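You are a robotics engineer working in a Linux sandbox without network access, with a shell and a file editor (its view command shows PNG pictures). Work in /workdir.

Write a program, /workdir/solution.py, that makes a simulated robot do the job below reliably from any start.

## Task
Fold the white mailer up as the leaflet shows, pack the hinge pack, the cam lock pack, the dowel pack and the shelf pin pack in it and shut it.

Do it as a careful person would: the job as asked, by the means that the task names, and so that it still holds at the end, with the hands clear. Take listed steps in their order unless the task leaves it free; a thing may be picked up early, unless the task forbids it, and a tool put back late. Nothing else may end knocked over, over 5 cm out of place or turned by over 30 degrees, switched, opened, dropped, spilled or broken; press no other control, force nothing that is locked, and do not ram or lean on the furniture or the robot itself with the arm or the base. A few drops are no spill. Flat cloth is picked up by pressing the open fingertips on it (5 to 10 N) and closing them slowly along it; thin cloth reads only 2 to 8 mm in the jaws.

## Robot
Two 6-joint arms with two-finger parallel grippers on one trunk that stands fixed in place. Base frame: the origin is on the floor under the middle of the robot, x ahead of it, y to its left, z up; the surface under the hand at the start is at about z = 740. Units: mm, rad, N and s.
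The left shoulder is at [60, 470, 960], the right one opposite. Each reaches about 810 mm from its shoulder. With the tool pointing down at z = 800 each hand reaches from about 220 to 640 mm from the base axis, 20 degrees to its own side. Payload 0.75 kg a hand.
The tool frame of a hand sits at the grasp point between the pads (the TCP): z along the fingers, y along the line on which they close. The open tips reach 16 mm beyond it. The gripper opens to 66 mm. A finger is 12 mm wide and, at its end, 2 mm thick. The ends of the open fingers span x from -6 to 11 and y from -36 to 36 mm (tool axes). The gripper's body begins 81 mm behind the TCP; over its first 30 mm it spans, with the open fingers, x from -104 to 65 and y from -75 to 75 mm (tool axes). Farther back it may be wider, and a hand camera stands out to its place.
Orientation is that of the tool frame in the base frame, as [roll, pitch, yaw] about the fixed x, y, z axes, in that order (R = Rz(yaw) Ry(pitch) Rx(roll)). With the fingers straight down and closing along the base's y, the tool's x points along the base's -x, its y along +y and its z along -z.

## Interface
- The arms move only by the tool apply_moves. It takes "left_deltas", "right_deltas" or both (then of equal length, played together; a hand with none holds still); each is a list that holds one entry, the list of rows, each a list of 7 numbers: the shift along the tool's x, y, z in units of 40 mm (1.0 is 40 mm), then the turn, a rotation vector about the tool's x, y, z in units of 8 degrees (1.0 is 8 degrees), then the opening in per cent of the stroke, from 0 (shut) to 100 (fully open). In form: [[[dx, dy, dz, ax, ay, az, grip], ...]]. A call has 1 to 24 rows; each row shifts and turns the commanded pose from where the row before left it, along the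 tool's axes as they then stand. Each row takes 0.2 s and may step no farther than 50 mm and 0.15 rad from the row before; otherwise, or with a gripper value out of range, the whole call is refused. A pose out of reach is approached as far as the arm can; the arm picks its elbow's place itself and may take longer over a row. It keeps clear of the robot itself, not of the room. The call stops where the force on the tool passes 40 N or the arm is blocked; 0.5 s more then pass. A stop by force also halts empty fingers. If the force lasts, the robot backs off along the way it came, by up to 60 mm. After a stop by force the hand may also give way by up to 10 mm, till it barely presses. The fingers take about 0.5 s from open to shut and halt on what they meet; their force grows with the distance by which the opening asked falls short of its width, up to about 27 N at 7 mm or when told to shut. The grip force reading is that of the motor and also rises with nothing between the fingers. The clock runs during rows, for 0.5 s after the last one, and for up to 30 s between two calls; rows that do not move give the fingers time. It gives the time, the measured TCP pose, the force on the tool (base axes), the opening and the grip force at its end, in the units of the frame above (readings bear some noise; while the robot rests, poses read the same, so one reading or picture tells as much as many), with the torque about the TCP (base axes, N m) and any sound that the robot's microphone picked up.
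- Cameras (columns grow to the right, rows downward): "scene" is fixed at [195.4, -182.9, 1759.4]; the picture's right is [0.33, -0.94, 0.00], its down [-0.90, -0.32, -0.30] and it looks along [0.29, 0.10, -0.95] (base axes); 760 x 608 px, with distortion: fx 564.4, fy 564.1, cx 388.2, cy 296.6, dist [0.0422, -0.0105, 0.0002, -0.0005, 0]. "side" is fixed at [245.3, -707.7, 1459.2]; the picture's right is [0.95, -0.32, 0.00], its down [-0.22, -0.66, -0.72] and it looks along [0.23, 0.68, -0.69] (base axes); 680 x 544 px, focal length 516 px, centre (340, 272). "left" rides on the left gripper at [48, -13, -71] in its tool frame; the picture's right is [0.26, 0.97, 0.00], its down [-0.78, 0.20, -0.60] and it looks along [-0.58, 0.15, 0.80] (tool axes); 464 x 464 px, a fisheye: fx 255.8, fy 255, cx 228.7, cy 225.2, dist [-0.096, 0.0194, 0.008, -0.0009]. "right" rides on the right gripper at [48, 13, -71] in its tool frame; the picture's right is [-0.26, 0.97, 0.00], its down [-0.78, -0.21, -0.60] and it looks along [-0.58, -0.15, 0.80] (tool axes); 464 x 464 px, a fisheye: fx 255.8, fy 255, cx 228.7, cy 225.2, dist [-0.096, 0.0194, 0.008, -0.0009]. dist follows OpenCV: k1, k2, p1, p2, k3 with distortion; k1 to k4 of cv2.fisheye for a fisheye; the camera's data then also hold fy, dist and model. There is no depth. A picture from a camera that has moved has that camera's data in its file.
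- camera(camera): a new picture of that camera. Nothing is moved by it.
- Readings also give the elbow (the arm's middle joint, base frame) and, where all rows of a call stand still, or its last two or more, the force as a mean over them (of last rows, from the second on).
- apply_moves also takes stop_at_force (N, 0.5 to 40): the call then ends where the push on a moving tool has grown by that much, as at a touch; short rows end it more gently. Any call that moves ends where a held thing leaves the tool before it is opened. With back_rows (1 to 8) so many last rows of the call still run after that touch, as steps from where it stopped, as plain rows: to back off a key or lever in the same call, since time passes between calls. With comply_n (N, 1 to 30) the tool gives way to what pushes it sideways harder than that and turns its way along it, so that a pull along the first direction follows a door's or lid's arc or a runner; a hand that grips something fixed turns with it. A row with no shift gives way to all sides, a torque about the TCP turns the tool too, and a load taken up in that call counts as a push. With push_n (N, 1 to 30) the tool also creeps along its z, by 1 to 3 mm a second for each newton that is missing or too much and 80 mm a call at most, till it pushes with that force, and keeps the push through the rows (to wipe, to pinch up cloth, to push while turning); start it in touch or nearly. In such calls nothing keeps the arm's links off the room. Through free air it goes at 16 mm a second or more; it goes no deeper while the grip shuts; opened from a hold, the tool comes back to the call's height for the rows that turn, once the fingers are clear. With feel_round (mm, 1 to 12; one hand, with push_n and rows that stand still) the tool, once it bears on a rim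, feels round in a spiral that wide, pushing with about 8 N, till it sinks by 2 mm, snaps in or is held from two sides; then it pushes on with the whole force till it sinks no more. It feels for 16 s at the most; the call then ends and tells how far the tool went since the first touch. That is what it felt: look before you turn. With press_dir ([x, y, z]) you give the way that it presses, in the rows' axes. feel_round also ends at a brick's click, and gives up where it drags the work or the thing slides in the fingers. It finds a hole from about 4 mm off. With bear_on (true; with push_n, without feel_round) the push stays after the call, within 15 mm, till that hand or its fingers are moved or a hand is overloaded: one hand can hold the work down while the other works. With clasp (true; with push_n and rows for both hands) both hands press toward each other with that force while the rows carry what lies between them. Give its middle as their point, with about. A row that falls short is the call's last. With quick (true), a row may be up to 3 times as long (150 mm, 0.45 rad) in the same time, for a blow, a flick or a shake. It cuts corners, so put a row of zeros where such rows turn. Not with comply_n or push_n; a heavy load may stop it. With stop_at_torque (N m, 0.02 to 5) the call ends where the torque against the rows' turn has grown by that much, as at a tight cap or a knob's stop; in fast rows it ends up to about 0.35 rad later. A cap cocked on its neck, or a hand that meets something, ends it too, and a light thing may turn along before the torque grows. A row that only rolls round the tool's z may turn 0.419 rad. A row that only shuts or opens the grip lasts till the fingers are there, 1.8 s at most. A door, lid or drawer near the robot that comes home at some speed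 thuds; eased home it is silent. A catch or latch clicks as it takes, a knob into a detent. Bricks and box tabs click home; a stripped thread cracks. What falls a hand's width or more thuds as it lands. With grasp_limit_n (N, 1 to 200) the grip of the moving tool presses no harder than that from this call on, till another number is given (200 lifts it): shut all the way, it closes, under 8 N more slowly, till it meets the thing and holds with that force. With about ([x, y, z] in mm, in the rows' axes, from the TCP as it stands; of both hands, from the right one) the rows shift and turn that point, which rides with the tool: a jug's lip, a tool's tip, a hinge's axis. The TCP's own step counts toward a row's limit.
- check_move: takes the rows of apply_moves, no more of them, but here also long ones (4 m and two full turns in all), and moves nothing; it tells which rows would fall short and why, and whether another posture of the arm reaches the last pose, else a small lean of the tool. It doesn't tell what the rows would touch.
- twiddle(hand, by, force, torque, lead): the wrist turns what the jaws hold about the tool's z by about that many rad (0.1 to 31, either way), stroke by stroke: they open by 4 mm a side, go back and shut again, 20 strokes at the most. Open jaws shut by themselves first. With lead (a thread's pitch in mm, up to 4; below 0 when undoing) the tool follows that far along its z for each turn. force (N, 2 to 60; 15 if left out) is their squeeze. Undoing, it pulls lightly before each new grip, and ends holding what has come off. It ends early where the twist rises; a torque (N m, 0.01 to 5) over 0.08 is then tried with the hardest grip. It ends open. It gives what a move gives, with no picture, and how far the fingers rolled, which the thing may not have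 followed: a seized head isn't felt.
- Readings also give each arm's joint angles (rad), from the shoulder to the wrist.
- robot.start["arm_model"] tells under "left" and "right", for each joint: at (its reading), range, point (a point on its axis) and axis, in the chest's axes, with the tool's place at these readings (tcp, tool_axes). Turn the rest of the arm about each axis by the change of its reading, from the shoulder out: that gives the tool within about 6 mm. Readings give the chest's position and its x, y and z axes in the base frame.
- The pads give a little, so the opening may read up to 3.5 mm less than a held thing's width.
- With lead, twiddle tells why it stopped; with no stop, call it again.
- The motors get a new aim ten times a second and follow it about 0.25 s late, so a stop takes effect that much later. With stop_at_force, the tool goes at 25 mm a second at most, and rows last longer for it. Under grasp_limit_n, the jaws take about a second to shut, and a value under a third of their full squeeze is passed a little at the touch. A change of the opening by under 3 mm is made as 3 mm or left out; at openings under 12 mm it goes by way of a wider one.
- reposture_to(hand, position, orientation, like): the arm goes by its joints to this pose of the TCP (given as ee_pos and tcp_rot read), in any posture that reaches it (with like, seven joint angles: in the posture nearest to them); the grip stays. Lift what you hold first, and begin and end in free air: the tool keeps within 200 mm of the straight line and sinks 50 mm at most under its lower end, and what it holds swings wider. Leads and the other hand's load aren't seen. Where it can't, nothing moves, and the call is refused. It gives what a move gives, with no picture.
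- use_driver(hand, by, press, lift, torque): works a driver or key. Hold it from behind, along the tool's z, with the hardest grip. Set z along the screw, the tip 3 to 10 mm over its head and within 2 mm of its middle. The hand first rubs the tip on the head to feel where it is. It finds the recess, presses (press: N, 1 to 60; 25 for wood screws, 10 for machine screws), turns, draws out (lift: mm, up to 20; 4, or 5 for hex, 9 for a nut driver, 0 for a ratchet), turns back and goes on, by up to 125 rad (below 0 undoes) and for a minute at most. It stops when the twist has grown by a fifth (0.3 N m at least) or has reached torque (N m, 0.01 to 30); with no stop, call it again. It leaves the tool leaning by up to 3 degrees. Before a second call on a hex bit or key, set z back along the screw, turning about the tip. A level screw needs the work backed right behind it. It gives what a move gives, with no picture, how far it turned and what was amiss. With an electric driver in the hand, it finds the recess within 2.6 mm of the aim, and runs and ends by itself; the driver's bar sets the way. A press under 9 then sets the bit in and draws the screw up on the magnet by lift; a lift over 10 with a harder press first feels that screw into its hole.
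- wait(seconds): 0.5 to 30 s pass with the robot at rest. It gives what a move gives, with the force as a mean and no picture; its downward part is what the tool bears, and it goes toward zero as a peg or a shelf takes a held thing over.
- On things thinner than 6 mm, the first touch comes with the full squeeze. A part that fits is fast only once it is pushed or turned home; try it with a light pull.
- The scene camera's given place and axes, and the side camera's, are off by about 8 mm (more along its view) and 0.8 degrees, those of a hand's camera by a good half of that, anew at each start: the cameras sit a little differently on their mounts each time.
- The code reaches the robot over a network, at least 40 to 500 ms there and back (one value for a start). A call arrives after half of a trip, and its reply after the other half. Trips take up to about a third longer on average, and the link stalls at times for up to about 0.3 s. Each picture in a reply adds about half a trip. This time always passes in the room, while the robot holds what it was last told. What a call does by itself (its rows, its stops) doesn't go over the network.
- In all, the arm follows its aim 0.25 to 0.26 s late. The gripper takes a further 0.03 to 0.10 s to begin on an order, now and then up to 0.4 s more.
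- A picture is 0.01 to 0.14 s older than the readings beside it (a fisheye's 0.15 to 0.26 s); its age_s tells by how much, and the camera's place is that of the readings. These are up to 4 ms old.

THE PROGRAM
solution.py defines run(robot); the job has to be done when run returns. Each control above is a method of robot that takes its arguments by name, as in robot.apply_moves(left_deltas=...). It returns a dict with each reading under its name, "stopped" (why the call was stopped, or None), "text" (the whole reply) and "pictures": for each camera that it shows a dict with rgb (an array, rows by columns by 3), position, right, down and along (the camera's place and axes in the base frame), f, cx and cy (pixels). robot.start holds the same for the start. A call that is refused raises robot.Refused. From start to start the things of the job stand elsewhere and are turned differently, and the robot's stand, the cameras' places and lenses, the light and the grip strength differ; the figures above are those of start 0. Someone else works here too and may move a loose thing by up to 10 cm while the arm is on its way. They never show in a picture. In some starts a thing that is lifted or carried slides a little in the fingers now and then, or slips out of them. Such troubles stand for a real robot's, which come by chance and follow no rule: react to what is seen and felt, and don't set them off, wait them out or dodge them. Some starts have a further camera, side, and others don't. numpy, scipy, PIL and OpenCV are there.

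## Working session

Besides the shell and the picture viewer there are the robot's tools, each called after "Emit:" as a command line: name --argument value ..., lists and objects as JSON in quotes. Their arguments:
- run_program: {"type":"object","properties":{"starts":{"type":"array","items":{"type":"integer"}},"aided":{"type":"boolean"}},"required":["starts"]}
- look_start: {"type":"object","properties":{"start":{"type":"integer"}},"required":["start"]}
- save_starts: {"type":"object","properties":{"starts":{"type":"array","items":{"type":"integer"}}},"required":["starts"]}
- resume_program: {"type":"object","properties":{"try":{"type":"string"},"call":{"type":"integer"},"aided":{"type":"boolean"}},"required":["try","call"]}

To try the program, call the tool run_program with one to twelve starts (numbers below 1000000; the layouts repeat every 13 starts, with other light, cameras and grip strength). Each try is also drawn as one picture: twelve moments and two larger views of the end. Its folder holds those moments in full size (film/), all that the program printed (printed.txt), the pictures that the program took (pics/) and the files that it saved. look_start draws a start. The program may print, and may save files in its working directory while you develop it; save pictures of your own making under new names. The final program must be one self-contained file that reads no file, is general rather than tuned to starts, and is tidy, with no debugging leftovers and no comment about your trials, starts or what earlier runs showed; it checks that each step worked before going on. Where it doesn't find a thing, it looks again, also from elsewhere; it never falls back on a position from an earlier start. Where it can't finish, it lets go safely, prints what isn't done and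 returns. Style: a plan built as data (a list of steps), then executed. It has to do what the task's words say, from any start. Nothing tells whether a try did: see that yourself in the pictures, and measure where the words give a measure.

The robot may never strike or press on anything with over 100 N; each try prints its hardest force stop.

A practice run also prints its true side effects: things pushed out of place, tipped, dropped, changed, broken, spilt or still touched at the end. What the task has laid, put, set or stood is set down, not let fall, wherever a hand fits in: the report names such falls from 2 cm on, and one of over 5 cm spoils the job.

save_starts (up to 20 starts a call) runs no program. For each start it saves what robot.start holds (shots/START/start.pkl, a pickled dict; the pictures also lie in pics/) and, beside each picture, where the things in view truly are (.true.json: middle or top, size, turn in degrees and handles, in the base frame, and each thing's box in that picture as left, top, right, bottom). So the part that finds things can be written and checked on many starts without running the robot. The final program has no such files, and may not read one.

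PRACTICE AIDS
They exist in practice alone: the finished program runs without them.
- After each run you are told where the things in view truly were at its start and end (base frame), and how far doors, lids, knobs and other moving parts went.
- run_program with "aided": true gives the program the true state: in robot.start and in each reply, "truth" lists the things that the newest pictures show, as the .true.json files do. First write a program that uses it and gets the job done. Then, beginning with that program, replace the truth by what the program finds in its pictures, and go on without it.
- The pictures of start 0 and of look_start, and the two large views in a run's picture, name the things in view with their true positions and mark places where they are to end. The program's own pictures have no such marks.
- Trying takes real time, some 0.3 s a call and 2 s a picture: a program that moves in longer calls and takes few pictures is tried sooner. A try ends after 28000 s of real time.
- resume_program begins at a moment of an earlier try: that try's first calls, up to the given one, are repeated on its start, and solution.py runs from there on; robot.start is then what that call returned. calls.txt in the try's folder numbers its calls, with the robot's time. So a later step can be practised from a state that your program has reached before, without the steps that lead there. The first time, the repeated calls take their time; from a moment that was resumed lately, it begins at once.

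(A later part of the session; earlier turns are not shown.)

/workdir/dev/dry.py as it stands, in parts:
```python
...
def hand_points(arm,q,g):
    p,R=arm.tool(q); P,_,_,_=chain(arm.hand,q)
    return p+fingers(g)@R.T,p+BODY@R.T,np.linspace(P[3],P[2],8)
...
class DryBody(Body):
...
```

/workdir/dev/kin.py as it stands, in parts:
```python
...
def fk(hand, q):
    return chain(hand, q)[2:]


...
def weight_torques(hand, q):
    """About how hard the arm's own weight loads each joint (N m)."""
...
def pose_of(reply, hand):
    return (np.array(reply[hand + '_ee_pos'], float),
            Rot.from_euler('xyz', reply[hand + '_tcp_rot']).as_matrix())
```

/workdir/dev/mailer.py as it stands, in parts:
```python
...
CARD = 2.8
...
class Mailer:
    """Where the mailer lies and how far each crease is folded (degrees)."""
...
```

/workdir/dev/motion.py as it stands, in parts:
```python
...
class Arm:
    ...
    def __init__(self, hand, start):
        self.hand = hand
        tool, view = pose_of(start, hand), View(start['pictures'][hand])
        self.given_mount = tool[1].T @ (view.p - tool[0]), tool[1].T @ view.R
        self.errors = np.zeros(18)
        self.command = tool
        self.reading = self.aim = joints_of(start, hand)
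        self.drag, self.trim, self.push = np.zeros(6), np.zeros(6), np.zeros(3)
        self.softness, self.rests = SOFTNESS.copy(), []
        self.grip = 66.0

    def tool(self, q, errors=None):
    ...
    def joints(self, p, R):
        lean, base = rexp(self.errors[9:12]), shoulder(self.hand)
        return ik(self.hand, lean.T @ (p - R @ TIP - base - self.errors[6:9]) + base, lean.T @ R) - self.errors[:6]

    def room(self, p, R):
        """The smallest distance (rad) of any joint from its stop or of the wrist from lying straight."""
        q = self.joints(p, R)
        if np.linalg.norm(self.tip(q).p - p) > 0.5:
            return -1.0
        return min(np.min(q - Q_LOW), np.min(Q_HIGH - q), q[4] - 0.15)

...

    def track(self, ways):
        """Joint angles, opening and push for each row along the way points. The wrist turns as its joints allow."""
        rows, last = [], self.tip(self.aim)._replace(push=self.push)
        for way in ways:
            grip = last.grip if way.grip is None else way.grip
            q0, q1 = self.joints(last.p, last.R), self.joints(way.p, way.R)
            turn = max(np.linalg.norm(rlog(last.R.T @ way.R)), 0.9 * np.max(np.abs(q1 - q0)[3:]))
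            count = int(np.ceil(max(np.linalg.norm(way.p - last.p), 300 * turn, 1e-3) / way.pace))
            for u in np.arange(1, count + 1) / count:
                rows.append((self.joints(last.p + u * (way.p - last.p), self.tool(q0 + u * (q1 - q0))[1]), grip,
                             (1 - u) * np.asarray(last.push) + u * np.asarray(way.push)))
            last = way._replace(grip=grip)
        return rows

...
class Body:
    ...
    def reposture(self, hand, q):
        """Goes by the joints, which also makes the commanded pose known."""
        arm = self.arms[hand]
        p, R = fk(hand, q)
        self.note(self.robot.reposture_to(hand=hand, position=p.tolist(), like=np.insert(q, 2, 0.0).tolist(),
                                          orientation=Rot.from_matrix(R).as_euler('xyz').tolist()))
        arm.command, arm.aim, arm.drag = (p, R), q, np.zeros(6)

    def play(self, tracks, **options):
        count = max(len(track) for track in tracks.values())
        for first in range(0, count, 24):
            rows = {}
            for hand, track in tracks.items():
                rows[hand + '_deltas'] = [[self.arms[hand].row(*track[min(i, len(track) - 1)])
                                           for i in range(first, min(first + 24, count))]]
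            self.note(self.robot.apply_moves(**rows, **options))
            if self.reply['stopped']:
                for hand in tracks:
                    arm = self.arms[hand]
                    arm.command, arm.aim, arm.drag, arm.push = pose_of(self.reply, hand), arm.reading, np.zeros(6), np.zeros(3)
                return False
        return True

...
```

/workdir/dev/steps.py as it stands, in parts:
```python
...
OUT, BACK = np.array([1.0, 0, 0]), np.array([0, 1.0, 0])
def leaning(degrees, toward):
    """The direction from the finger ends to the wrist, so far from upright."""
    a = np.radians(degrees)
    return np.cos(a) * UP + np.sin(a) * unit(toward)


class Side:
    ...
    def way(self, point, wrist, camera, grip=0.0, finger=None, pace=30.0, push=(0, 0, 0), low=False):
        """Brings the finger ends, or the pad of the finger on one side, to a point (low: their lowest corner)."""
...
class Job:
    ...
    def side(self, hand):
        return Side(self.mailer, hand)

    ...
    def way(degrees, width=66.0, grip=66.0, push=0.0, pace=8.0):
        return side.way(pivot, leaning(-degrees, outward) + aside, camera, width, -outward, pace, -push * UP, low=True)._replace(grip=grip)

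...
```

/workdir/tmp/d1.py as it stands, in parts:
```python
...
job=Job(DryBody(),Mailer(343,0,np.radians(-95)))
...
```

```bash
cd /workdir/dev; cat devrt.py build.py base.py dry.py show.py exp10.py; cat vision.py
```

```text
# development runtime (not part of the final program)
import pickle, base64, time, zlib
np.set_printoptions(suppress=True,precision=1,linewidth=200)
class Spy:
    def __init__(s,robot,n=0): s.r=robot; s.n=n; s.start=robot.start; s.Refused=robot.Refused; s.pics=[]; s.truth={}; s.body=None; s.tag=''
    def __getattr__(s,k):
        f=getattr(s.r,k)
        def g(**a):
            r=f(**a); s.n+=1
            if r.get('truth') is not None: s.truth={t['name'].replace('white mailer ',''):t for t in r['truth']}
            if k=='camera' and s.body is not None:
                c=a['camera']; b=s.body
                s.pics.append(dict(n=s.n,tag=s.tag,cam=c,pic=r['pictures'][c],truth=s.truth,pose=b.arms[c].camera(b.arms[c].reading) if c in HANDS else b.fixed[c],
                    tips={h:tuple(b.arms[h].tip()) for h in HANDS},open={h:b.reply[h+'_opening'] for h in HANDS}))
            elif k!='camera' and k!='check_move':
                known=('time','left','right','chest','stops so far')
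                extra=[l for l in r['text'].splitlines() if not l.startswith(known)]
                if extra: print('   [%d]'%s.n,extra)
            return r
        return g
def ckpt(spy,name,**st):
    b=st['body']; r,rep=b.robot,b.reply; b.robot=None; b.reply={k:v for k,v in rep.items() if k not in('pictures','truth')}
    enc={k:v for k,v in st.items()}
    pickle.dump(dict(n=spy.n,state=flat(enc)),open('ck_%s.pkl'%name,'wb')); b.robot,b.reply=r,rep
    print('CKPT',name,spy.n)
def flat(o):
    if isinstance(o,Way): return ('@Way',[flat(v) for v in o])
    if isinstance(o,dict): return {k:flat(v) for k,v in o.items()}
    if isinstance(o,list): return [flat(v) for v in o]
    if type(o).__name__ in('Body','Arm','Mailer','Job','Pack'): return ('@'+type(o).__name__,flat(o.__dict__))
    return o
def unflat(o):
    if isinstance(o,tuple) and len(o)==2 and isinstance(o[0],str) and o[0][0]=='@':
        C=globals()[o[0][1:]]
        if C is Way: return Way(*[unflat(v) for v in o[1]])
        x=C.__new__(C); x.__dict__.update(unflat(o[1])); return x
    if isinstance(o,dict): return {k:unflat(v) for k,v in o.items()}
    if isinstance(o,list): return [unflat(v) for v in o]
    return o
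def begin(robot):
    if RESUME:
        c=pickle.loads(zlib.decompress(base64.b64decode(RESUME))); spy=Spy(robot,c['n']); st=unflat(c['state']); st['body'].robot=spy
    else:
        spy=Spy(robot); st=dict(body=Body(spy))
    spy.body=st["body"]; SPY[0]=spy; return spy,st
def finish(spy): pickle.dump(spy.pics,open('pics.pkl','wb'))
def tr(spy,*names):
    T=spy.truth; m=T.get('white mailer')
    return (('M%s %s t%s '%(m['centre'],m['yaw'],m['tilt'])) if m else '')+' '.join('%s=%.0f'%(''.join(w[0] for w in k.split()) if k not in('lid',) else k,t['now']) for k,t in sorted(T.items()) if 'now' in t and (abs(t['now'])>0.6))
def rep(spy,b,M,tag,hands=HANDS):
    p,R=M.frame(); s=''
    for h in hands:
        a=b.arms[h]; t=a.tip().p
        s+=' | %s %s e%s F%s o%.0f'%(h[0],R.T@(t-p)+[0,0,CARD/2],R.T@(t-a.tip(a.aim).p),R.T@np.array(b.reply[h+'_ft_force']),b.reply[h+'_opening'])
    print('%d %s%s  %s'%(spy.n,tag,s,tr(spy)))
def snap(spy,b,tag,*cams):
    spy.tag=tag
    return [b.look(c) for c in cams if c in HANDS or c in b.fixed]
SPY=[None]
def trace(job,tag,hands): rep(SPY[0],job.body,job.mailer,tag,hands)
def look(job,*cams): return snap(SPY[0],job.body,'',*cams)
def true_pose(job):
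    m=SPY[0].truth.get('white mailer')
    if m:
        M=job.mailer; T=Mailer(m['centre'][0],m['centre'][1],np.radians(m['yaw']),M.folds)
        if np.hypot(T.x-M.x,T.y-M.y)>1.2 or abs(T.yaw-M.yaw)>0.012: job.mailer=T
def overview(job,tag):
    job.body.move(**{h:[parked(h)] for h in HANDS}); snap(SPY[0],job.body,tag,'side','scene'); true_pose(job); print(tag,tr(SPY[0]))
    job.body.move(**{h:[job.ready(h)] for h in HANDS})
import sys,pickle,base64,zlib,glob
# usage: build.py exp.py [run ckpt]
D='/workdir/dev/'
mods=['kin','cam','mailer','vision','motion','calib']+[m for m in('track','packs','steps') if glob.glob(D+m+'.py')]+['devrt']
res=None
if len(sys.argv)>2:
    f=glob.glob(f'/workdir/runs/{sys.argv[2]}*/ck_{sys.argv[3]}.pkl'); assert len(f)==1,f
    raw=open(f[0],'rb').read(); res=base64.b64encode(zlib.compress(raw)).decode(); print('resume',f[0].split('/')[-2],'call',pickle.loads(raw)['n'])
src=''.join(open(D+m+'.py').read()+'\n' for m in mods)+f'RESUME={res!r}\n'+open(D+sys.argv[1]).read()
compile(src,'s','exec'); open('/workdir/solution.py','w').write(src)
import sys,pickle,glob,json,os
sys.path.insert(0,'/workdir/dev')
for f in ('kin','cam','view','mailer','vision','motion','calib'):
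    if os.path.exists(f'/workdir/dev/{f}.py'): exec(open(f'/workdir/dev/{f}.py').read())
np.set_printoptions(suppress=True,precision=2,linewidth=170)
exec(open('/workdir/dev/base.py').read())
for f in ('track','packs','steps'):
    if os.path.exists(f'/workdir/dev/{f}.py'): exec(open(f'/workdir/dev/{f}.py').read())
def _box(x,y,z,n=4): return np.stack(np.meshgrid(np.linspace(*x,n),np.linspace(*y,n+1),np.linspace(*z,3)),-1).reshape(-1,3)
BODY=np.vstack([_box((-30,30),(-77,77),(-105,-81),5),_box((-104,-55),(-23,23),(-130,-82)),_box((30,65),(-28,28),(-100,-60)),_box((-30,30),(-30,30),(-200,-105))])
def fingers(g):
    out=[]
    for z in np.linspace(16,-81,14):
        x0=np.interp(-z,(-16,53,81),(-2.3,-26,-28)); x1=np.interp(-z,(-16,39,52,81),(8,20,27,28)); y0=np.interp(-z,(-16,0,55),(0,0,7)); y1=np.interp(-z,(-16,39,81),(2,25,35))
        out+=[(x,s*(g/2+y),z) for x in (x0,(x0+x1)/2,x1) for y in (y0,y1) for s in (1,-1)]
    return np.array(out)
def hand_points(arm,q,g):
    p,R=arm.tool(q); P,_,_,_=chain(arm.hand,q)
    return p+fingers(g)@R.T,p+BODY@R.T,np.linspace(P[3],P[2],8)
def panel_gap(M,pts):
    best=(1e9,"")
    for n,(par,_,_,c) in PANELS.items():
        if M.frame(n)[1][2,2]>0.999 and abs(M.frame(n)[0][2]-741.4)<0.5: continue
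        p,R=M.frame(n); l=(pts-p)@R; poly=np.array(c,np.float32); near=np.abs(l[:,2])<40
        for u in l[near]:
            d=np.hypot(max(0,-cv2.pointPolygonTest(poly,(float(u[0]),float(u[1])),True)),u[2])
            if d<best[0]: best=(d,n)
    return best
class DryBody(Body):
    def __init__(s):
        S=pickle.load(open('/workdir/shots/4/start.pkl','rb')); s.arms={h:Arm(h,S) for h in HANDS}; s.log=[]; s.reply=S; s.fixed={}; s.heard=''
        for h,a in s.arms.items(): a.aim=a.reading=a.joints(*parked(h)[:2]); a.command=fk(h,a.aim)
    def play(s,tracks,**k):
        n=max(map(len,tracks.values()))
        for i in range(n):
            step=0
            for h,t in tracks.items():
                a=s.arms[h]; q,g,pu=t[min(i,len(t)-1)]; step=max(step,np.abs(q-a.aim).max()); a.aim=a.reading=q; a.grip=g; a.push=pu
            s.log.append(({h:(a.aim,a.grip) for h,a in s.arms.items()},step))
        return True
    def settle(s,*a,**k): pass
ROWS=[0]
_track=Arm.track
def track(self,ways):
    for w in ways:
        if self.room(w.p,w.R)<0: print('   UNREACHABLE',self.hand,w.p.round(),self.joints(w.p,w.R))
    return _track(self,ways)
Arm.track=track
def trace(job,tag,hands):
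    b=job.body; room=tab=plat=hh=1e9; mg=(1e9,''); fg=(1e9,''); st=0; jr=0
    for state,step in b.log:
        pts={h:hand_points(b.arms[h],*state[h]) for h in HANDS}; st=max(st,step)
        for h in hands:
            q=state[h][0]; m=np.minimum(q-Q_LOW,Q_HIGH-q); m[4]=min(m[4],q[4])
            if m.min()<room: room,jr=m.min(),m.argmin()
            F,B,A=pts[h]; tab=min(tab,B[:,2].min()-740,A[:,2].min()-785); al=np.vstack([F,B])
            plat=min(plat,np.max([al[:,0]-180,al[:,2]-840],0).min(),np.max([A[:,0]-180,A[:,2]-840],0).min()-45)
            mg=min(mg,panel_gap(job.mailer,B)); fg=min(fg,panel_gap(job.mailer,F))
        L,R=(np.vstack(pts[h][:2]) for h in HANDS); hh=min(hh,np.linalg.norm(L[:,None]-R[None],axis=2).min())
    ROWS[0]+=len(b.log)
    print('%-12s %s rows %3d room %.2f(j%d) step %.2f table %3.0f plat %3.0f hands %3.0f body %s fingers %s'%(tag,'+'.join(h[0] for h in hands),len(b.log),room,jr,st,tab,plat,hh,
          '%.0f %s'%mg if mg[0]<30 else '-','%.0f %s'%fg if fg[0]<12 else '-')); b.log=[]
def look(*a): pass
def gaps(M,pts,names):
    out={}
    for n in names:
        best=99; p,R=M.frame(n); l=(pts-p)@R; poly=np.array(PANELS[n][3],float); a=poly; e=np.roll(poly,-1,0)-poly
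        u=l[:,None,:2]-a; t=np.clip((u*e).sum(2)/(e*e).sum(1),0,1); d=np.linalg.norm(u-t[...,None]*e,axis=2).min(1)
        cr=e[:,0]*u[...,1]-e[:,1]*u[...,0]
        y0=a[:,1]; y1=y0+e[:,1]; ins=(((y0>l[:,1:2])!=(y1>l[:,1:2]))&(l[:,0:1]<a[:,0]+(l[:,1:2]-y0)*e[:,0]/np.where(e[:,1]==0,1e-9,e[:,1]))).sum(1)%2==1
        out[n]=np.hypot(np.where(ins,0,d),l[:,2]).min()-1.4
    return out
def judge(arm,way,M,names,skip=12):
    q=arm.joints(way.p,way.R); F,B,A=hand_points(arm,q,way.grip); F=F[(F-way.p)@way.R[:,2]<-skip]
    f,b=gaps(M,F,names),gaps(M,B,names); kf,kb=min(f,key=f.get),min(b,key=b.get)
    return dict(room=arm.room(way.p,way.R),q=q,tab=min(B[:,2].min(),F[:,2].min()+8)-740,f=f[kf],kf=kf,b=b[kb],kb=kb)
def js(j): return 'room %.2f q%s tab %.0f fing %.0f %s body %.0f %s'%(j['room'],j['q'][3:].round(1),j['tab'],j['f'],j['kf'],j['b'],j['kb'])
# usage: show.py run [first last] [w] -> tmp/s.png ; fixed cameras are cropped round the mailer
import sys,glob,pickle
exec(open('/workdir/dev/base.py').read())
P=pickle.load(open(glob.glob(f'/workdir/runs/{sys.argv[1]}*/pics.pkl')[0],'rb'))
a=int(sys.argv[2]) if len(sys.argv)>2 else 0; b=int(sys.argv[3]) if len(sys.argv)>3 else 10**6
P=[p for p in P if a<=p['n']<=b]; w=int(sys.argv[4]) if len(sys.argv)>4 else 400
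def crop(p):
    im=p['pic']['rgb']
    if p['cam'] in HANDS: return im
    u,v=View(p['pic']).project(np.array([370,0,800.])); h=130
    return cv2.getRectSubPix(im,(2*h,2*h),(float(u),float(v)))
sheet([crop(p) for p in P],min(len(P),max(1,1600//w)),'/workdir/tmp/s.png',w,['%d %s %s'%(p['n'],p['tag'],p['cam']) for p in P]); print(len(P))
def run(robot):
    spy,st=begin(robot); b=st['body']; job=Job(b,st['M'])
    try:
        raise_back(job)
        overview(job,'back'); ckpt(spy,'back',body=b,M=job.mailer)
    finally: finish(spy)
# ---------------------------------------------------------------- seeing
from scipy.optimize import least_squares

FINGER_EDGES = np.array([(7.8, 0.5, 16.4), (-2.1, 0.05, 15.6), (19, 25.5, -39), (-26.5, 6.9, -52.5)])
POSE_SCALE = np.array([1, 1, 1, 0.005, 0.005, 0.005])


def pixels_at(image, uv):
    flat = uv.reshape(-1, uv.shape[-2], 2).astype(np.float32)
    return cv2.remap(image, flat[..., 0], flat[..., 1], cv2.INTER_LINEAR).reshape(uv.shape[:-1] + image.shape[2:])


def nudged(pose, x):
    return pose[0] + x[:3], rexp(x[3:6]) @ pose[1]


def card_images(view):
    """How white each pixel is (1 for lit card), and where no part of the robot is in the way."""
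    smooth = cv2.GaussianBlur(view.rgb.astype(np.float32), (0, 0), 0.7)
    white = 0.6 * smooth[..., 2] + 0.4 * smooth[..., 1]
    level = np.percentile(white, 97)
    dark = cv2.morphologyEx((smooth.max(2) < 0.36 * level).astype(np.uint8), cv2.MORPH_OPEN, np.ones((7, 7), np.uint8))
    return white / level, 1 - cv2.dilate(dark, np.ones((7, 7), np.uint8)).astype(np.float32)


def find_edges(view, pose, image, clear, points, tangents, inside, reach, contrast=0.05):
    """Searches across each model edge for the steepest fall in the image, seen from inside."""
    uv = view.project(points, pose)
    t = view.project(points + 0.5 * tangents, pose) - uv
    t /= np.linalg.norm(t, axis=1, keepdims=True) + 1e-9
    n = np.column_stack([t[:, 1], -t[:, 0]])
    n *= np.where(np.sum(n * (uv - view.project(inside, pose)), 1) < 0, -1, 1)[:, None]
    s = np.arange(-reach - 1, reach + 1.01, 0.5)
    line = uv[:, None] + n[:, None] * s[None, :, None]
    profile = sum(pixels_at(image, line + k * t[:, None]) for k in (-1, 0, 1)) / 3
    free = pixels_at(clear, line) > 0.99
    fall = (profile[:, :-2] - profile[:, 2:]) * (free[:, :-2] & free[:, 2:])
    k = np.clip(np.argmax(fall * (1 - 0.3 * (s[1:-1] / (reach + 1)) ** 2), 1), 1, fall.shape[1] - 2)
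    a, b, c = (fall[np.arange(len(k)), k + j] for j in (-1, 0, 1))
    offset = s[k + 1] + 0.25 * np.clip((a - c) / np.minimum(a - 2 * b + c, -1e-6), -2, 2)
    found = (b > contrast) & (a > 0) & (c > 0) & (b >= a) & (b >= c) & free[:, len(s) // 2]
    return uv + n * offset[:, None], n, found


def fit_camera(view, pose, image, clear, points, tangents, inside, reaches, leash=None):
    """Moves a camera's pose till known edges lie on the picture's. Gives pose, information, inliers."""
    first = pose
    for reach in reaches:
        target, n, found = find_edges(view, pose, image, clear, points, tangents, inside, reach)
        if found.sum() < 15:
            return pose, np.zeros((6, 6)), 0

        def misfit(x):
            p, R = nudged(pose, x)
            gaps = np.sum((view.project(points[found], (p, R)) - target[found]) * n[found], 1)
            return np.r_[gaps, 0 * x if leash is None else np.r_[p - first[0], rlog(R @ first[1].T)] * leash]

        fit = least_squares(misfit, np.zeros(6), loss='cauchy', f_scale=reach / 4, x_scale=POSE_SCALE)
        pose = nudged(pose, fit.x)
    return pose, fit.jac[:-6].T @ fit.jac[:-6], int(np.sum(np.abs(fit.fun[:-6]) < 0.7))


def camera_from_blank(view, mailer, search):
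    """The true pose of a camera, from its picture of the flat blank. search: degrees to try."""
    white, clear = card_images(view)
    points, normals = outline_samples()
    points, normals = mailer.at(points), mailer.along(normals)
    pose = view.p, view.R
    for step, count in ((2.0, int(search / 2)), (0.7, 2 if search else 0)):
        angles = np.radians(step * np.arange(-count, count + 1))
        pairs = np.stack([points - 3 * step * normals, points + 3 * step * normals])[:, ::2]
        pivot = pose[0] + pose[1] @ [0, -15, 80]
        turns = Rot.from_rotvec(np.stack(np.meshgrid(angles, angles, angles), -1).reshape(-1, 3)).as_matrix()
        poses = [(pivot + turn @ (pose[0] - pivot), turn @ pose[1]) for turn in turns]

        def contrast(candidate):
            uv = view.project(pairs, candidate)
            inner, outer = pixels_at(white, uv)
            return np.sum(np.clip(inner - outer, -0.2, 0.2) * pixels_at(clear, uv).min(0))

        pose = max(poses, key=contrast)
    return fit_camera(view, pose, white, clear, points, np.cross([0, 0, 1.0], normals), points - normals, (10, 7, 4, 3, 2))


def camera_from_fingers(view, mount, opening):
    """The true pose of a hand camera in its tool frame, from the outline of the open fingers."""
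    near, far, back, root = FINGER_EDGES
    points, tangents, inside = [], [], []
    for s in (1, -1):
        flip, shift = np.array([1, s, 1]), np.array([0, opening / 2, 0])
        for a, b, parts in ((near, far, (0.25, 0.5, 0.75)), (near, back, np.linspace(0.06, 0.7, 10)),
                            (far, root, np.linspace(0.06, 0.8, 10))):
            for u in parts:
                points.append((a + u * (b - a) + shift) * flip)
                tangents.append(unit(b - a) * flip)
                inside.append((FINGER_EDGES.mean(0) + shift) * flip)
    grey = cv2.GaussianBlur(view.rgb.astype(np.float32).mean(2), (0, 0), 0.7)
    darkness = -np.minimum(grey / np.percentile(grey, 90), 0.62)
    pose = mount
    for image, reaches in ((darkness, (28, 20, 12, 6)), (-grey / np.percentile(grey, 90), (3, 2))):
        pose, information, count = fit_camera(view, pose, image, np.ones_like(grey), np.array(points), np.array(tangents),
                                              np.array(inside), reaches, 0.15 / np.array([4, 4, 4, 0.006, 0.006, 0.006]))
    return pose, information, count


def top_view(view, z, x_range, y_range, mm):
    """The picture laid out on a level plane: rows along x, columns along y."""
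    x, y = np.meshgrid(np.arange(*x_range, mm), np.arange(*y_range, mm), indexing='ij')
    return np.stack([x, y, np.full(x.shape, z)], -1)


def find_blank(view):
    """Searches a fixed camera's picture for the flat blank. Gives the mailer and the share of its outline seen."""
    white, clear = card_images(view)
    mm = 4.0
    grid = top_view(view, TABLE + CARD, (-200, 1100), (-800, 800), mm)
    white, clear = view.sample(grid, white), view.sample(grid, clear) > 0.99
    points, normals = outline_samples(8.0)
    best = (-np.inf, None)
    xs, ys = np.meshgrid(np.arange(200, 600, mm), np.arange(-300, 300, mm), indexing='ij')
    i0, j0 = np.rint((np.array([200, -300]) - grid[0, 0, :2]) / mm).astype(int)
    for yaw in np.radians(np.arange(-180, 180, 3.0)):
        inner, outer = (np.rint((points + d * normals) @ rz(yaw).T / mm).astype(int) for d in (-7, 7))
        score = np.zeros(xs.shape, np.float32)
        for a, b in zip(inner, outer):
            wa, wb = (np.s_[i0 + c[0]:i0 + c[0] + xs.shape[0], j0 + c[1]:j0 + c[1] + xs.shape[1]] for c in (a, b))
            score += np.clip(white[wa] - white[wb], -0.15, 0.15) * (clear[wa] & clear[wb])
        k = np.unravel_index(np.argmax(score), score.shape)
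        if score[k] > best[0]:
            best = score[k], Mailer(xs[k], ys[k], yaw)
    return best[1], best[0] / (0.15 * len(points))
```

```bash
cd /workdir/dev; cat calib.py; cat ../runs/021_start0/printed.txt | head -80; ls /workdir /workdir/start0 /workdir/start0/pics
```

```text
# ---------------------------------------------------------------- calibrating on the flat blank

ARM_SPREAD = np.r_[0.02, 0.02, 0.02, 0.07, 0.07, 0.07, 6, 6, 3, 0.005, 0.005, 0.002, 4, 4, 4.5, 0.006, 0.006, 0.006]
CAMERA_SPREAD = np.r_[8, 8, 12, 0.012, 0.012, 0.012]


def whitener(information, floor):
    spread = 0.3 ** 2 * np.linalg.inv(information + np.diag(1e-6 / POSE_SCALE ** 2)) + np.diag(np.square(floor))
    return np.linalg.inv(np.linalg.cholesky(spread))


def pose_gap(a, b):
    return np.r_[a[0] - b[0], rlog(a[1] @ b[1].T)]


class Calibration:
    """Joins pictures of the blank and of the fingers into the errors of the arms and the cameras."""

    def __init__(self, body, mailer):
        self.body, self.mailer = body, mailer
        self.sightings, self.mounts, self.given = [], [], {}

    def add_blank(self, camera, view, search):
        pose, information, count = camera_from_blank(view, self.mailer, search)
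        if count < 90:
            return False
        if camera in self.body.arms:
            q, floor = self.body.arms[camera].reading, [0.3] * 3 + [0.0012] * 3
        else:
            q, floor = None, [0.1] * 3 + [0.0001] * 3
            self.given.setdefault(camera, (view.p, view.R))
        self.sightings.append((camera, q, self.mailer.frame(), pose, whitener(information, floor)))
        return True

    def add_fingers(self, hand, view):
        pose, information, count = camera_from_fingers(view, self.body.arms[hand].mount(), self.body.reply[hand + '_opening'])
        if count >= 30:
            self.mounts.append((hand, pose, whitener(information, [0.5] * 3 + [0.004] * 3)))

    def solve(self):
        arms, cameras = self.body.arms, list(self.given)

        def unpack(x):
            errors = {hand: x[3 + 18 * i:21 + 18 * i] * ARM_SPREAD for i, hand in enumerate(HANDS)}
            fixed = {c: nudged(self.given[c], x[39 + 6 * i:45 + 6 * i] * CAMERA_SPREAD) for i, c in enumerate(cameras)}
            return Mailer(x[0], x[1], x[2] / 100), errors, fixed

        def misfit(x):
            mailer, errors, fixed = unpack(x)
            p, R = mailer.frame()
            parts = [x[3:]]
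            for camera, q, (p0, R0), seen, weight in self.sightings:
                c, C = fixed[camera] if q is None else arms[camera].camera(q, errors[camera])
                parts.append(weight @ pose_gap((p0 + R0 @ R.T @ (c - p), R0 @ R.T @ C), seen))
            for hand, seen, weight in self.mounts:
                parts.append(weight @ pose_gap(arms[hand].mount(errors[hand]), seen))
            return np.concatenate(parts)

        x = np.r_[self.mailer.x, self.mailer.y, self.mailer.yaw * 100, np.zeros(36 + 6 * len(cameras))]
        x = least_squares(misfit, x).x
        fit = least_squares(misfit, x, loss='soft_l1', f_scale=2.0)
        self.mailer, errors, fixed = unpack(fit.x)
        self.body.fixed.update(fixed)
        for hand in HANDS:
            arms[hand].errors = errors[hand]
        return np.abs(fit.fun[len(x) - 3:]).reshape(-1, 6).max(1)


def parked(hand):
    return Way(np.array([290.0, -480 * SIDE[hand], 985.0]), DOWN, 66.0, 40.0)


def survey_ways(arm, mailer):
    """Poses with very different wrist angles from which the hand camera sees the blank."""
    s, ways = SIDE[arm.hand], []
    middle = mailer.at((0, 50, 0))
    for heading, lean, tilt, distance in ((0.9, 0.35, 0.0, 250), (0.0, 0.15, 0.35, 200), (-0.3, 0.0, 0.2, 130), (0.8, 0.1, -0.4, 170),
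                                          (1.9, 0.15, 0.25, 160), (1.7, 0.55, -0.1, 130), (1.1, -0.2, 0.0, 120)):
        R = rz(s * heading) @ ry(-lean) @ rx(s * tilt) @ DOWN
        p = middle - R @ [-0.42, 0, 0.9] * distance
        p[0], p[2] = max(p[0], 260), max(p[2], 850)
        while arm.room(p, R) < 0.1 and np.linalg.norm(p - middle) < 400:
            p = p + 10 * unit(shoulder(arm.hand) + [200, 0, 0] - p)
        if arm.room(p, R) >= 0.1:
            ways.append(Way(p, R, 66.0, 40.0))
    return ways


def calibrate(body):
    for hand, arm in body.arms.items():
        body.reposture(hand, arm.joints(*parked(hand)[:2]))
    scene = body.look('scene')
    mailer, share = find_blank(scene)
    calibration = Calibration(body, mailer)
    if share < 0.4 or not calibration.add_blank('scene', scene, 0):
        raise Unfinished('the flat mailer was not found')
    calibration.solve()
    if 'side' in body.fixed:
        calibration.add_blank('side', body.look('side'), 0)
    for hand, arm in body.arms.items():
        for i, way in enumerate(survey_ways(arm, calibration.mailer)):
            body.move(**{hand: [way] * 3})
            arm.learn_softness()
            view = body.look(hand)
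            if i < 2:
                calibration.add_fingers(hand, view)
            calibration.add_blank(hand, view, 12 if i == 0 else 6)
            gaps = calibration.solve()
        body.move(**{hand: [parked(hand)]})
    print('calibration', gaps.round(1))
    return calibration.mailer

43 hold | r [ 82.4 -19.7   2. ] e[ 2.4  0.3 -2.1] F[ 1.3 -0.2 25. ] o0  M[343.0, -1.0, 741.0] -95.0 t0 
44 over | l [-119.3   72.9    2. ] e[-1.3 -1.1 -0.7] F[-0.9 -1.  18.9] o66  M[343.0, -1.0, 741.0] -95.0 t0 
45 shut | l [-116.2   72.9    1.4] e[-0.2 -1.1 -1.3] F[-3.4 -2.5 18.1] o60  M[343.0, -1.0, 741.0] -95.0 t0 
46 tilt | l [-110.8   72.8   17.5] e[-0.2 -1.2 -2. ] F[-3.9 -1.6 18.4] o57  M[343.0, -1.0, 741.0] -95.0 t0 lbe=36
47 open | l [-117.8   75.1   62.3] e[ 0.2  1.1 -1.4] F[ 5.9  4.9 -1.4] o66  M[343.0, -1.0, 741.0] -95.0 t0 lbe=12
49 under | l [-107.2   90.8    6.5] e[-2.6  2.8 -3.6] F[-3.3 -2.6  1. ] o7  M[343.0, -1.0, 741.0] -95.0 t0 lbe=32
50 back up | l [-110.    83.2   20. ] e[-5.3  1.1 -6.1] F[ 2.   5.3 -6.6] o6  M[344.0, -1.0, 742.0] -95.0 t0 lbe=45
52 back up | l [-113.    75.3   34.1] e[-7.1  6.1 -3.3] F[ 2.5  3.4 -1.7] o11  M[344.0, -2.0, 745.0] -95.0 t2 lbe=41 rbe=1 rfe=2 row=3
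53 back up | l [-116.    59.9   35.5] e[-8.   7.3 -3.1] F[-0.4  7.1 -6. ] o9  M[347.0, -3.0, 749.0] -97.0 t4 lbe=21 rbe=-4 rfe=4 row=4
   [55] ['stopped in row 19 (left hand): the held thing left the tool; the commanded pose is now the measured one']
55 back ease | l [-110.7   75.6   33.2] e[0. 0. 0.] F[ 0.   0.6 -0.8] o4  M[350.0, -5.0, 742.0] -99.0 t1 lbe=41 rbe=-2 rfe=1 row=1
57 behind | l [-68.7  88.2  70.7] e[ 5.6  0.5 10.8] F[0.2 1.9 2.5] o66  M[350.0, -4.0, 741.0] -99.0 t0 bw=30 lbe=23 lid=-1 rbe=-2 rfe=1 row=1
59 back over | l [-76.6  64.7  84. ] e[ 3.8  1.5 10.1] F[ 3.5  7.9 -4.4] o66  M[350.0, -4.0, 741.0] -99.0 t0 bw=29 lbe=23 rbe=-2 rfe=1 row=1
61 back over | l [-82.7  32.7  86.1] e[ 4.   2.2 10.3] F[ 1.6  6.5 -3.6] o66  M[350.0, -4.0, 741.0] -99.0 t0 lbe=23 rbe=-2 rfe=1 row=1
63 back over | l [-82.8   3.2  76.9] e[4.2 2.8 9.2] F[ 3.   5.5 -4.2] o66  M[350.0, -4.0, 741.0] -99.0 t0 lbe=23 rbe=-2 rfe=1 row=1
65 back over | l [-76.6 -17.7  61.5] e[4.2 1.7 8.4] F[ 3.   5.6 -2.6] o66  M[350.0, -4.0, 741.0] -99.0 t0 lbe=23 rbe=-2 rfe=1 row=1
67 back ease | l [-150.   110.1  116.4] e[ 3.2  2.6 11.4] F[-2.3 -8.6  1.6] o66  M[350.0, -4.0, 741.0] -99.0 t0 bw=29 lbe=23 rbe=-2 rfe=1 row=1
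68 away | l [-246.7  -25.9  159. ] e[3.3 4.1 9. ] F[ 1.8  5.7 -0.3] o0  M[350.0, -4.0, 741.0] -99.0 t0 bw=29 rbe=-2 rfe=1 row=1
70 let go | r [243.  -21.4 169.7] e[-7.   8.6 19.7] F[ 0.1 -0.4 -3.1] o0  M[350.0, -4.0, 742.0] -99.0 t0 lbe=23 rbe=-2 rfe=1 row=1
back M[350.0, -4.0, 742.0] -99.0 t0 rbe=-2 row=1
CKPT back 74
/workdir:
dev
pics
runs
shots
solution.py
start0
tmp

/workdir/start0:
pics

/workdir/start0/pics:
000_left.json
000_left.png
000_right.json
000_right.png
000_scene.json
000_scene.png
000_side.json
000_side.png
```

View /workdir/start0/pics/000_side.png

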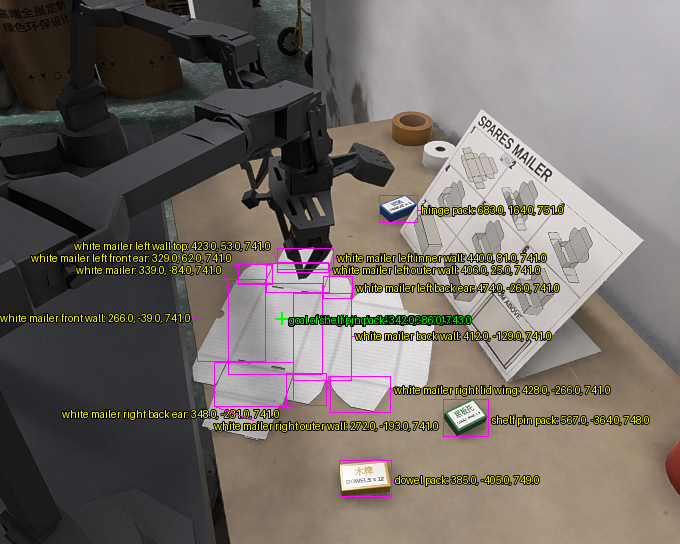

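```bash
cd /workdir; ls tmp runs shots; cat runs/021_start0/calls.txt | sed -n 50,60p | cut -c1-400; python3 -c "
import json
t=json.load(open([f for f in __import__('glob').glob('/workdir/shots/0/*.true.json')+__import__('glob').glob('/workdir/shots/0/*/*.true.json')][0]))
print(json.dumps(t)[:4000])"
```

```text
runs:
002_start4
003_start4
003_start9
004_start4
005_start4
006_start4
007_start4
008_start4
009_start4
010_start4
011_start4
012_start4
013_start4
014_start0
015_start0
016_start0
017_start0
018_start0
019_start0
020_start0
021_start0

shots:
0
1
10
11
12
2
3
4
5
6
7
8
9

tmp:
a.png
b.png
blank.png
cal4.pkl
cal9.pkl
d1.py
hand.py
kp.py
lay.py
leaf.png
o1.py
s.png
sag.py
sag2.py
t1.py
t2.py
t3.py
t4.py
t5.py
50 106.0 s apply_moves
51 112.0 s apply_moves
52 112.9 s apply_moves
53 118.4 s apply_moves
54 118.5 s camera
55 123.4 s apply_moves
56 123.6 s camera
57 127.3 s apply_moves
58 127.5 s camera
59 130.1 s apply_moves
60 130.2 s camera
{"time_s": 0.0, "things": [{"name": "white mailer", "centre": [339.0, -84.0, 741.0], "size": [196.0, 113.0, 3.0], "yaw": -121.0, "tilt": 0, "foot_top_z": [740.0, 743.0], "box": [228, 283, 322, 374]}, {"name": "hinge pack", "centre": [683.0, 164.0, 751.0], "size": [76.0, 45.0, 22.0], "yaw": 13.0, "tilt": 0, "foot_top_z": [740.0, 762.0], "box": [379, 195, 417, 222]}, {"name": "white mailer inside", "top": [342.0, -86.0, 743.0], "size": [152.0, 86.0], "yaw": -121.0}, {"name": "cam lock pack", "centre": [479.0, 331.0, 749.0], "size": [64.0, 40.0, 18.0], "yaw": 121.0, "tilt": 0, "foot_top_z": [740.0, 758.0]}, {"name": "dowel pack", "centre": [385.0, -405.0, 749.0], "size": [68.0, 38.0, 18.0], "yaw": -13.0, "tilt": 0, "foot_top_z": [740.0, 758.0], "box": [339, 460, 391, 496]}, {"name": "shelf pin pack", "centre": [567.0, -364.0, 748.0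], "size": [55.0, 36.0, 17.0], "yaw": 8.0, "tilt": 0, "foot_top_z": [740.0, 757.0], "box": [443, 399, 488, 436]}, {"name": "white mailer left front ear", "centre": [329.0, 62.0, 741.0], "handles": [[343.0, 77.0, 741.0]], "moves": "turns", "axis": [0.85, -0.52, 0.0], "pivot": [314.0, 42.0, 741.0], "now": -0.0, "shut_open": [90.0, 0.0], "box": [238, 264, 272, 284]}, {"name": "white mailer left outer wall", "centre": [406.0, 25.0, 741.0], "moves": "turns", "axis": [0.85, -0.52, 0.0], "pivot": [390.0, 0.0, 741.0], "now": -0.0, "shut_open": [90.0, 0.0], "box": [266, 263, 329, 292]}, {"name": "white mailer left wall top", "centre": [423.0, 53.0, 741.0], "moves": "turns", "axis": [0.85, -0.52, 0.0], "pivot": [421.0, 50.0, 741.0], "now": 0.0, "shut_open": [90.0, 0.0], "box": [277, 262, 328, 272]}, {"name": "white mailer left inner wall", "centre": [440.0, 81.0, 741.0], "handles": [[451.0, 99.0, 741.0]], "moves": "turns", "axis": [0.85, -0.52, 0.0], "pivot": [424.0, 56.0, 741.0], "now": 0.0, "shut_open": [90.0, 0.0], "box": [277, 248, 333, 269]}, {"name": "white mailer front wall", "centre": [266.0, -39.0, 741.0], "moves": "turns", "axis": [0.52, 0.85, 0.0], "pivot": [291.0, -55.0, 741.0], "now": 0.0, "shut_open": [90.0, 0.0], "box": [197, 279, 265, 361]}, {"name": "white mailer right back ear", "centre": [348.0, -231.0, 741.0], "handles": [[335.0, -245.0, 741.0]], "moves": "turns", "axis": [-0.85, 0.52, 0.0], "pivot": [363.0, -210.0, 741.0], "now": 0.0, "shut_open": [90.0, 0.0], "box": [286, 373, 326, 405]}, {"name": "white mailer left back ear", "centre": [474.0, -26.0, 741.0], "handles": [[480.0, -7.0, 741.0]], "moves": "turns", "axis": [0.85, -0.52, 0.0], "pivot": [462.0, -48.0, 741.0], "now": 0.0, "shut_open": [90.0, 0.0], "box": [323, 276, 352, 298]}, {"name": "white mailer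 right outer wall", "centre": [272.0, -193.0, 741.0], "moves": "turns", "axis": [-0.85, 0.52, 0.0], "pivot": [287.0, -168.0, 741.0], "now": -0.0, "shut_open": [90.0, 0.0], "box": [214, 362, 293, 406]}, {"name": "white mailer right lid wing", "centre": [428.0, -266.0, 741.0], "handles": [[427.0, -290.0, 741.0]], "moves": "turns", "axis": [-0.85, 0.52, 0.0], "pivot": [437.0, -246.0, 741.0], "now": 0.0, "shut_open": [90.0, 0.0], "box": [330, 376, 390, 412]}, {"name": "white mailer back wall", "centre": [412.0, -129.0, 741.0], "moves": "turns", "axis": [-0.52, -0.85, 0.0], "pivot": [387.0, -114.0, 741.0], "now": -0.0, "shut_open": [90.0, 0.0], "box": [293, 293, 351, 380]}]}
```

```bash
cd /workdir/dev; python3 - <<'E'
s=open('motion.py').read()
s=s.replace("""                for hand in tracks:
                    arm = self.arms[hand]
                    arm.command, arm.aim, arm.drag, arm.push = pose_of(self.reply, hand), arm.reading, np.zeros(6), np.zeros(3)
                return False
""","""                for arm in self.arms.values():
                    arm.restart()
                return False
""")
s=s.replace("""    def track(self, ways):""","""    def restart(self):
        \"\"\"After a stop the command is only known roughly, from where the arm has sagged to.\"\"\"
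        self.command = fk(self.hand, self.reading - self.softness[:, 0] * weight_torques(self.hand, self.reading))
        self.aim, self.drag, self.push, self.lost = self.reading, np.zeros(6), np.zeros(3), True

    def track(self, ways):""")
s=s.replace("        self.grip = 66.0\n","        self.grip, self.lost = 66.0, True\n")
s=s.replace("arm.command, arm.aim, arm.drag = (p, R), q, np.zeros(6)","arm.command, arm.aim, arm.drag, arm.lost = (p, R), q, np.zeros(6), False")
open('motion.py','w').write(s)
E
cat ../tmp/d1.py; cat > ../tmp/d2.py <<'E'
exec(open('/workdir/dev/dry.py').read())
for mx in (336,350):
  for hand in ('right',):
    for cam in (OUT,-OUT):
      for aside in (0.0,0.25):
        b=DryBody(); job=Job(b,Mailer(mx,0,-np.pi/2)); side=job.side(hand)
        for deg in (0,30,45,55):
            w=side.way((111,50,CARD),leaning(-deg,BACK)+aside*OUT,cam,60,-BACK,low=True)
            a=b.arms[hand]; q=a.joints(w.p,w.R); F,B,A=hand_points(a,q,60); al=np.vstack([F,B])
            print(mx,cam[0],aside,deg,'room %.2f'%a.room(w.p,w.R),q.round(1),'tab %.0f'%(B[:,2].min()-740),'plat %.0f %.0f'%(np.max([al[:,0]-180,al[:,2]-840],0).min(),np.max([A[:,0]-180,A[:,2]-840],0).min()-45))
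E
python3 ../tmp/d2.py
```

```text
exec(open('/workdir/dev/dry.py').read())
job=Job(DryBody(),Mailer(343,0,np.radians(-95)))
job.body.reply=dict(left_torque=np.zeros(3),right_torque=np.zeros(3),left_opening=60,right_opening=60)
job.go('rdy',**{h:[job.ready(h)] for h in HANDS})
raise_back(job)
336 1.0 0.0 0 room 0.41 [ 0.8  0.8  1.4  0.   1.  -0.8] tab 79 plat 159 141
336 1.0 0.0 30 room 0.46 [ 1.   0.7  1.7 -0.8  0.6  0. ] tab 64 plat 98 79
336 1.0 0.0 45 room 0.55 [ 1.1  0.7  1.8 -1.3  0.7  0.6] tab 40 plat 57 33
336 1.0 0.0 55 room 0.51 [ 1.1  0.7  1.9 -1.6  0.8  0.9] tab 22 plat 29 8
336 1.0 0.25 0 room 0.50 [ 0.7  0.7  1.6  0.3  0.7 -1.1] tab 63 plat 159 141
336 1.0 0.25 30 room 0.11 [ 0.9  0.6  1.9 -1.1  0.3  0.3] tab 57 plat 97 82
336 1.0 0.25 45 room 0.34 [ 1.   0.6  2.  -1.9  0.5  1.1] tab 34 plat 56 34
336 1.0 0.25 55 room 0.57 [ 1.1  0.6  2.1 -2.1  0.7  1.3] tab 17 plat 30 6
336 -1.0 0.0 0 room 0.43 [0.8 0.8 1.4 0.  1.  2.4] tab 79 plat 159 141
336 -1.0 0.0 30 room -0.03 [ 1.   0.6  1.7 -0.8  0.6 -3.1] tab 64 plat 98 79
336 -1.0 0.0 45 room 0.54 [ 1.1  0.7  1.9 -1.4  0.7 -2.5] tab 40 plat 57 33
336 -1.0 0.0 55 room 0.52 [ 1.1  0.7  1.9 -1.6  0.8 -2.2] tab 22 plat 29 8
336 -1.0 0.25 0 room 0.51 [0.7 0.7 1.6 0.3 0.7 2.1] tab 73 plat 159 142
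336 -1.0 0.25 30 room 0.10 [ 0.9  0.6  1.9 -1.1  0.3 -2.8] tab 56 plat 98 83
336 -1.0 0.25 45 room 0.34 [ 1.   0.6  2.  -1.9  0.5 -2. ] tab 33 plat 57 35
336 -1.0 0.25 55 room 0.57 [ 1.1  0.6  2.1 -2.1  0.7 -1.8] tab 16 plat 29 7
350 1.0 0.0 0 room 0.38 [ 0.8  0.8  1.3  0.   1.  -0.8] tab 79 plat 173 141
350 1.0 0.0 30 room 0.46 [ 1.   0.7  1.7 -0.8  0.6 -0. ] tab 64 plat 112 91
350 1.0 0.0 45 room 0.53 [ 1.   0.7  1.8 -1.3  0.7  0.6] tab 40 plat 67 44
350 1.0 0.0 55 room 0.50 [ 1.1  0.7  1.9 -1.6  0.8  0.9] tab 22 plat 43 15
350 1.0 0.25 0 room 0.48 [ 0.7  0.7  1.5  0.3  0.8 -1.1] tab 63 plat 173 149
350 1.0 0.25 30 room 0.11 [ 0.9  0.6  1.9 -1.   0.3  0.2] tab 57 plat 111 90
350 1.0 0.25 45 room 0.32 [ 1.   0.6  2.  -1.9  0.5  1.1] tab 34 plat 66 48
350 1.0 0.25 55 room 0.54 [ 1.   0.7  2.  -2.1  0.7  1.3] tab 17 plat 42 20
350 -1.0 0.0 0 room 0.40 [0.8 0.8 1.3 0.  1.  2.3] tab 79 plat 173 143
350 -1.0 0.0 30 room -0.08 [ 0.9  0.7  1.7 -0.8  0.6 -3.1] tab 64 plat 112 91
350 -1.0 0.0 45 room 0.51 [ 1.   0.7  1.8 -1.3  0.7 -2.5] tab 40 plat 67 44
350 -1.0 0.0 55 room 0.51 [ 1.1  0.7  1.9 -1.6  0.8 -2.3] tab 22 plat 43 15
350 -1.0 0.25 0 room 0.48 [0.7 0.7 1.5 0.3 0.8 2.1] tab 73 plat 173 149
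350 -1.0 0.25 30 room 0.10 [ 0.9  0.6  1.9 -1.   0.2 -3. ] tab 56 plat 112 89
350 -1.0 0.25 45 room 0.32 [ 1.   0.6  2.  -1.9  0.5 -2. ] tab 33 plat 67 49
350 -1.0 0.25 55 room 0.55 [ 1.   0.7  2.1 -2.1  0.7 -1.9] tab 16 plat 43 21
```

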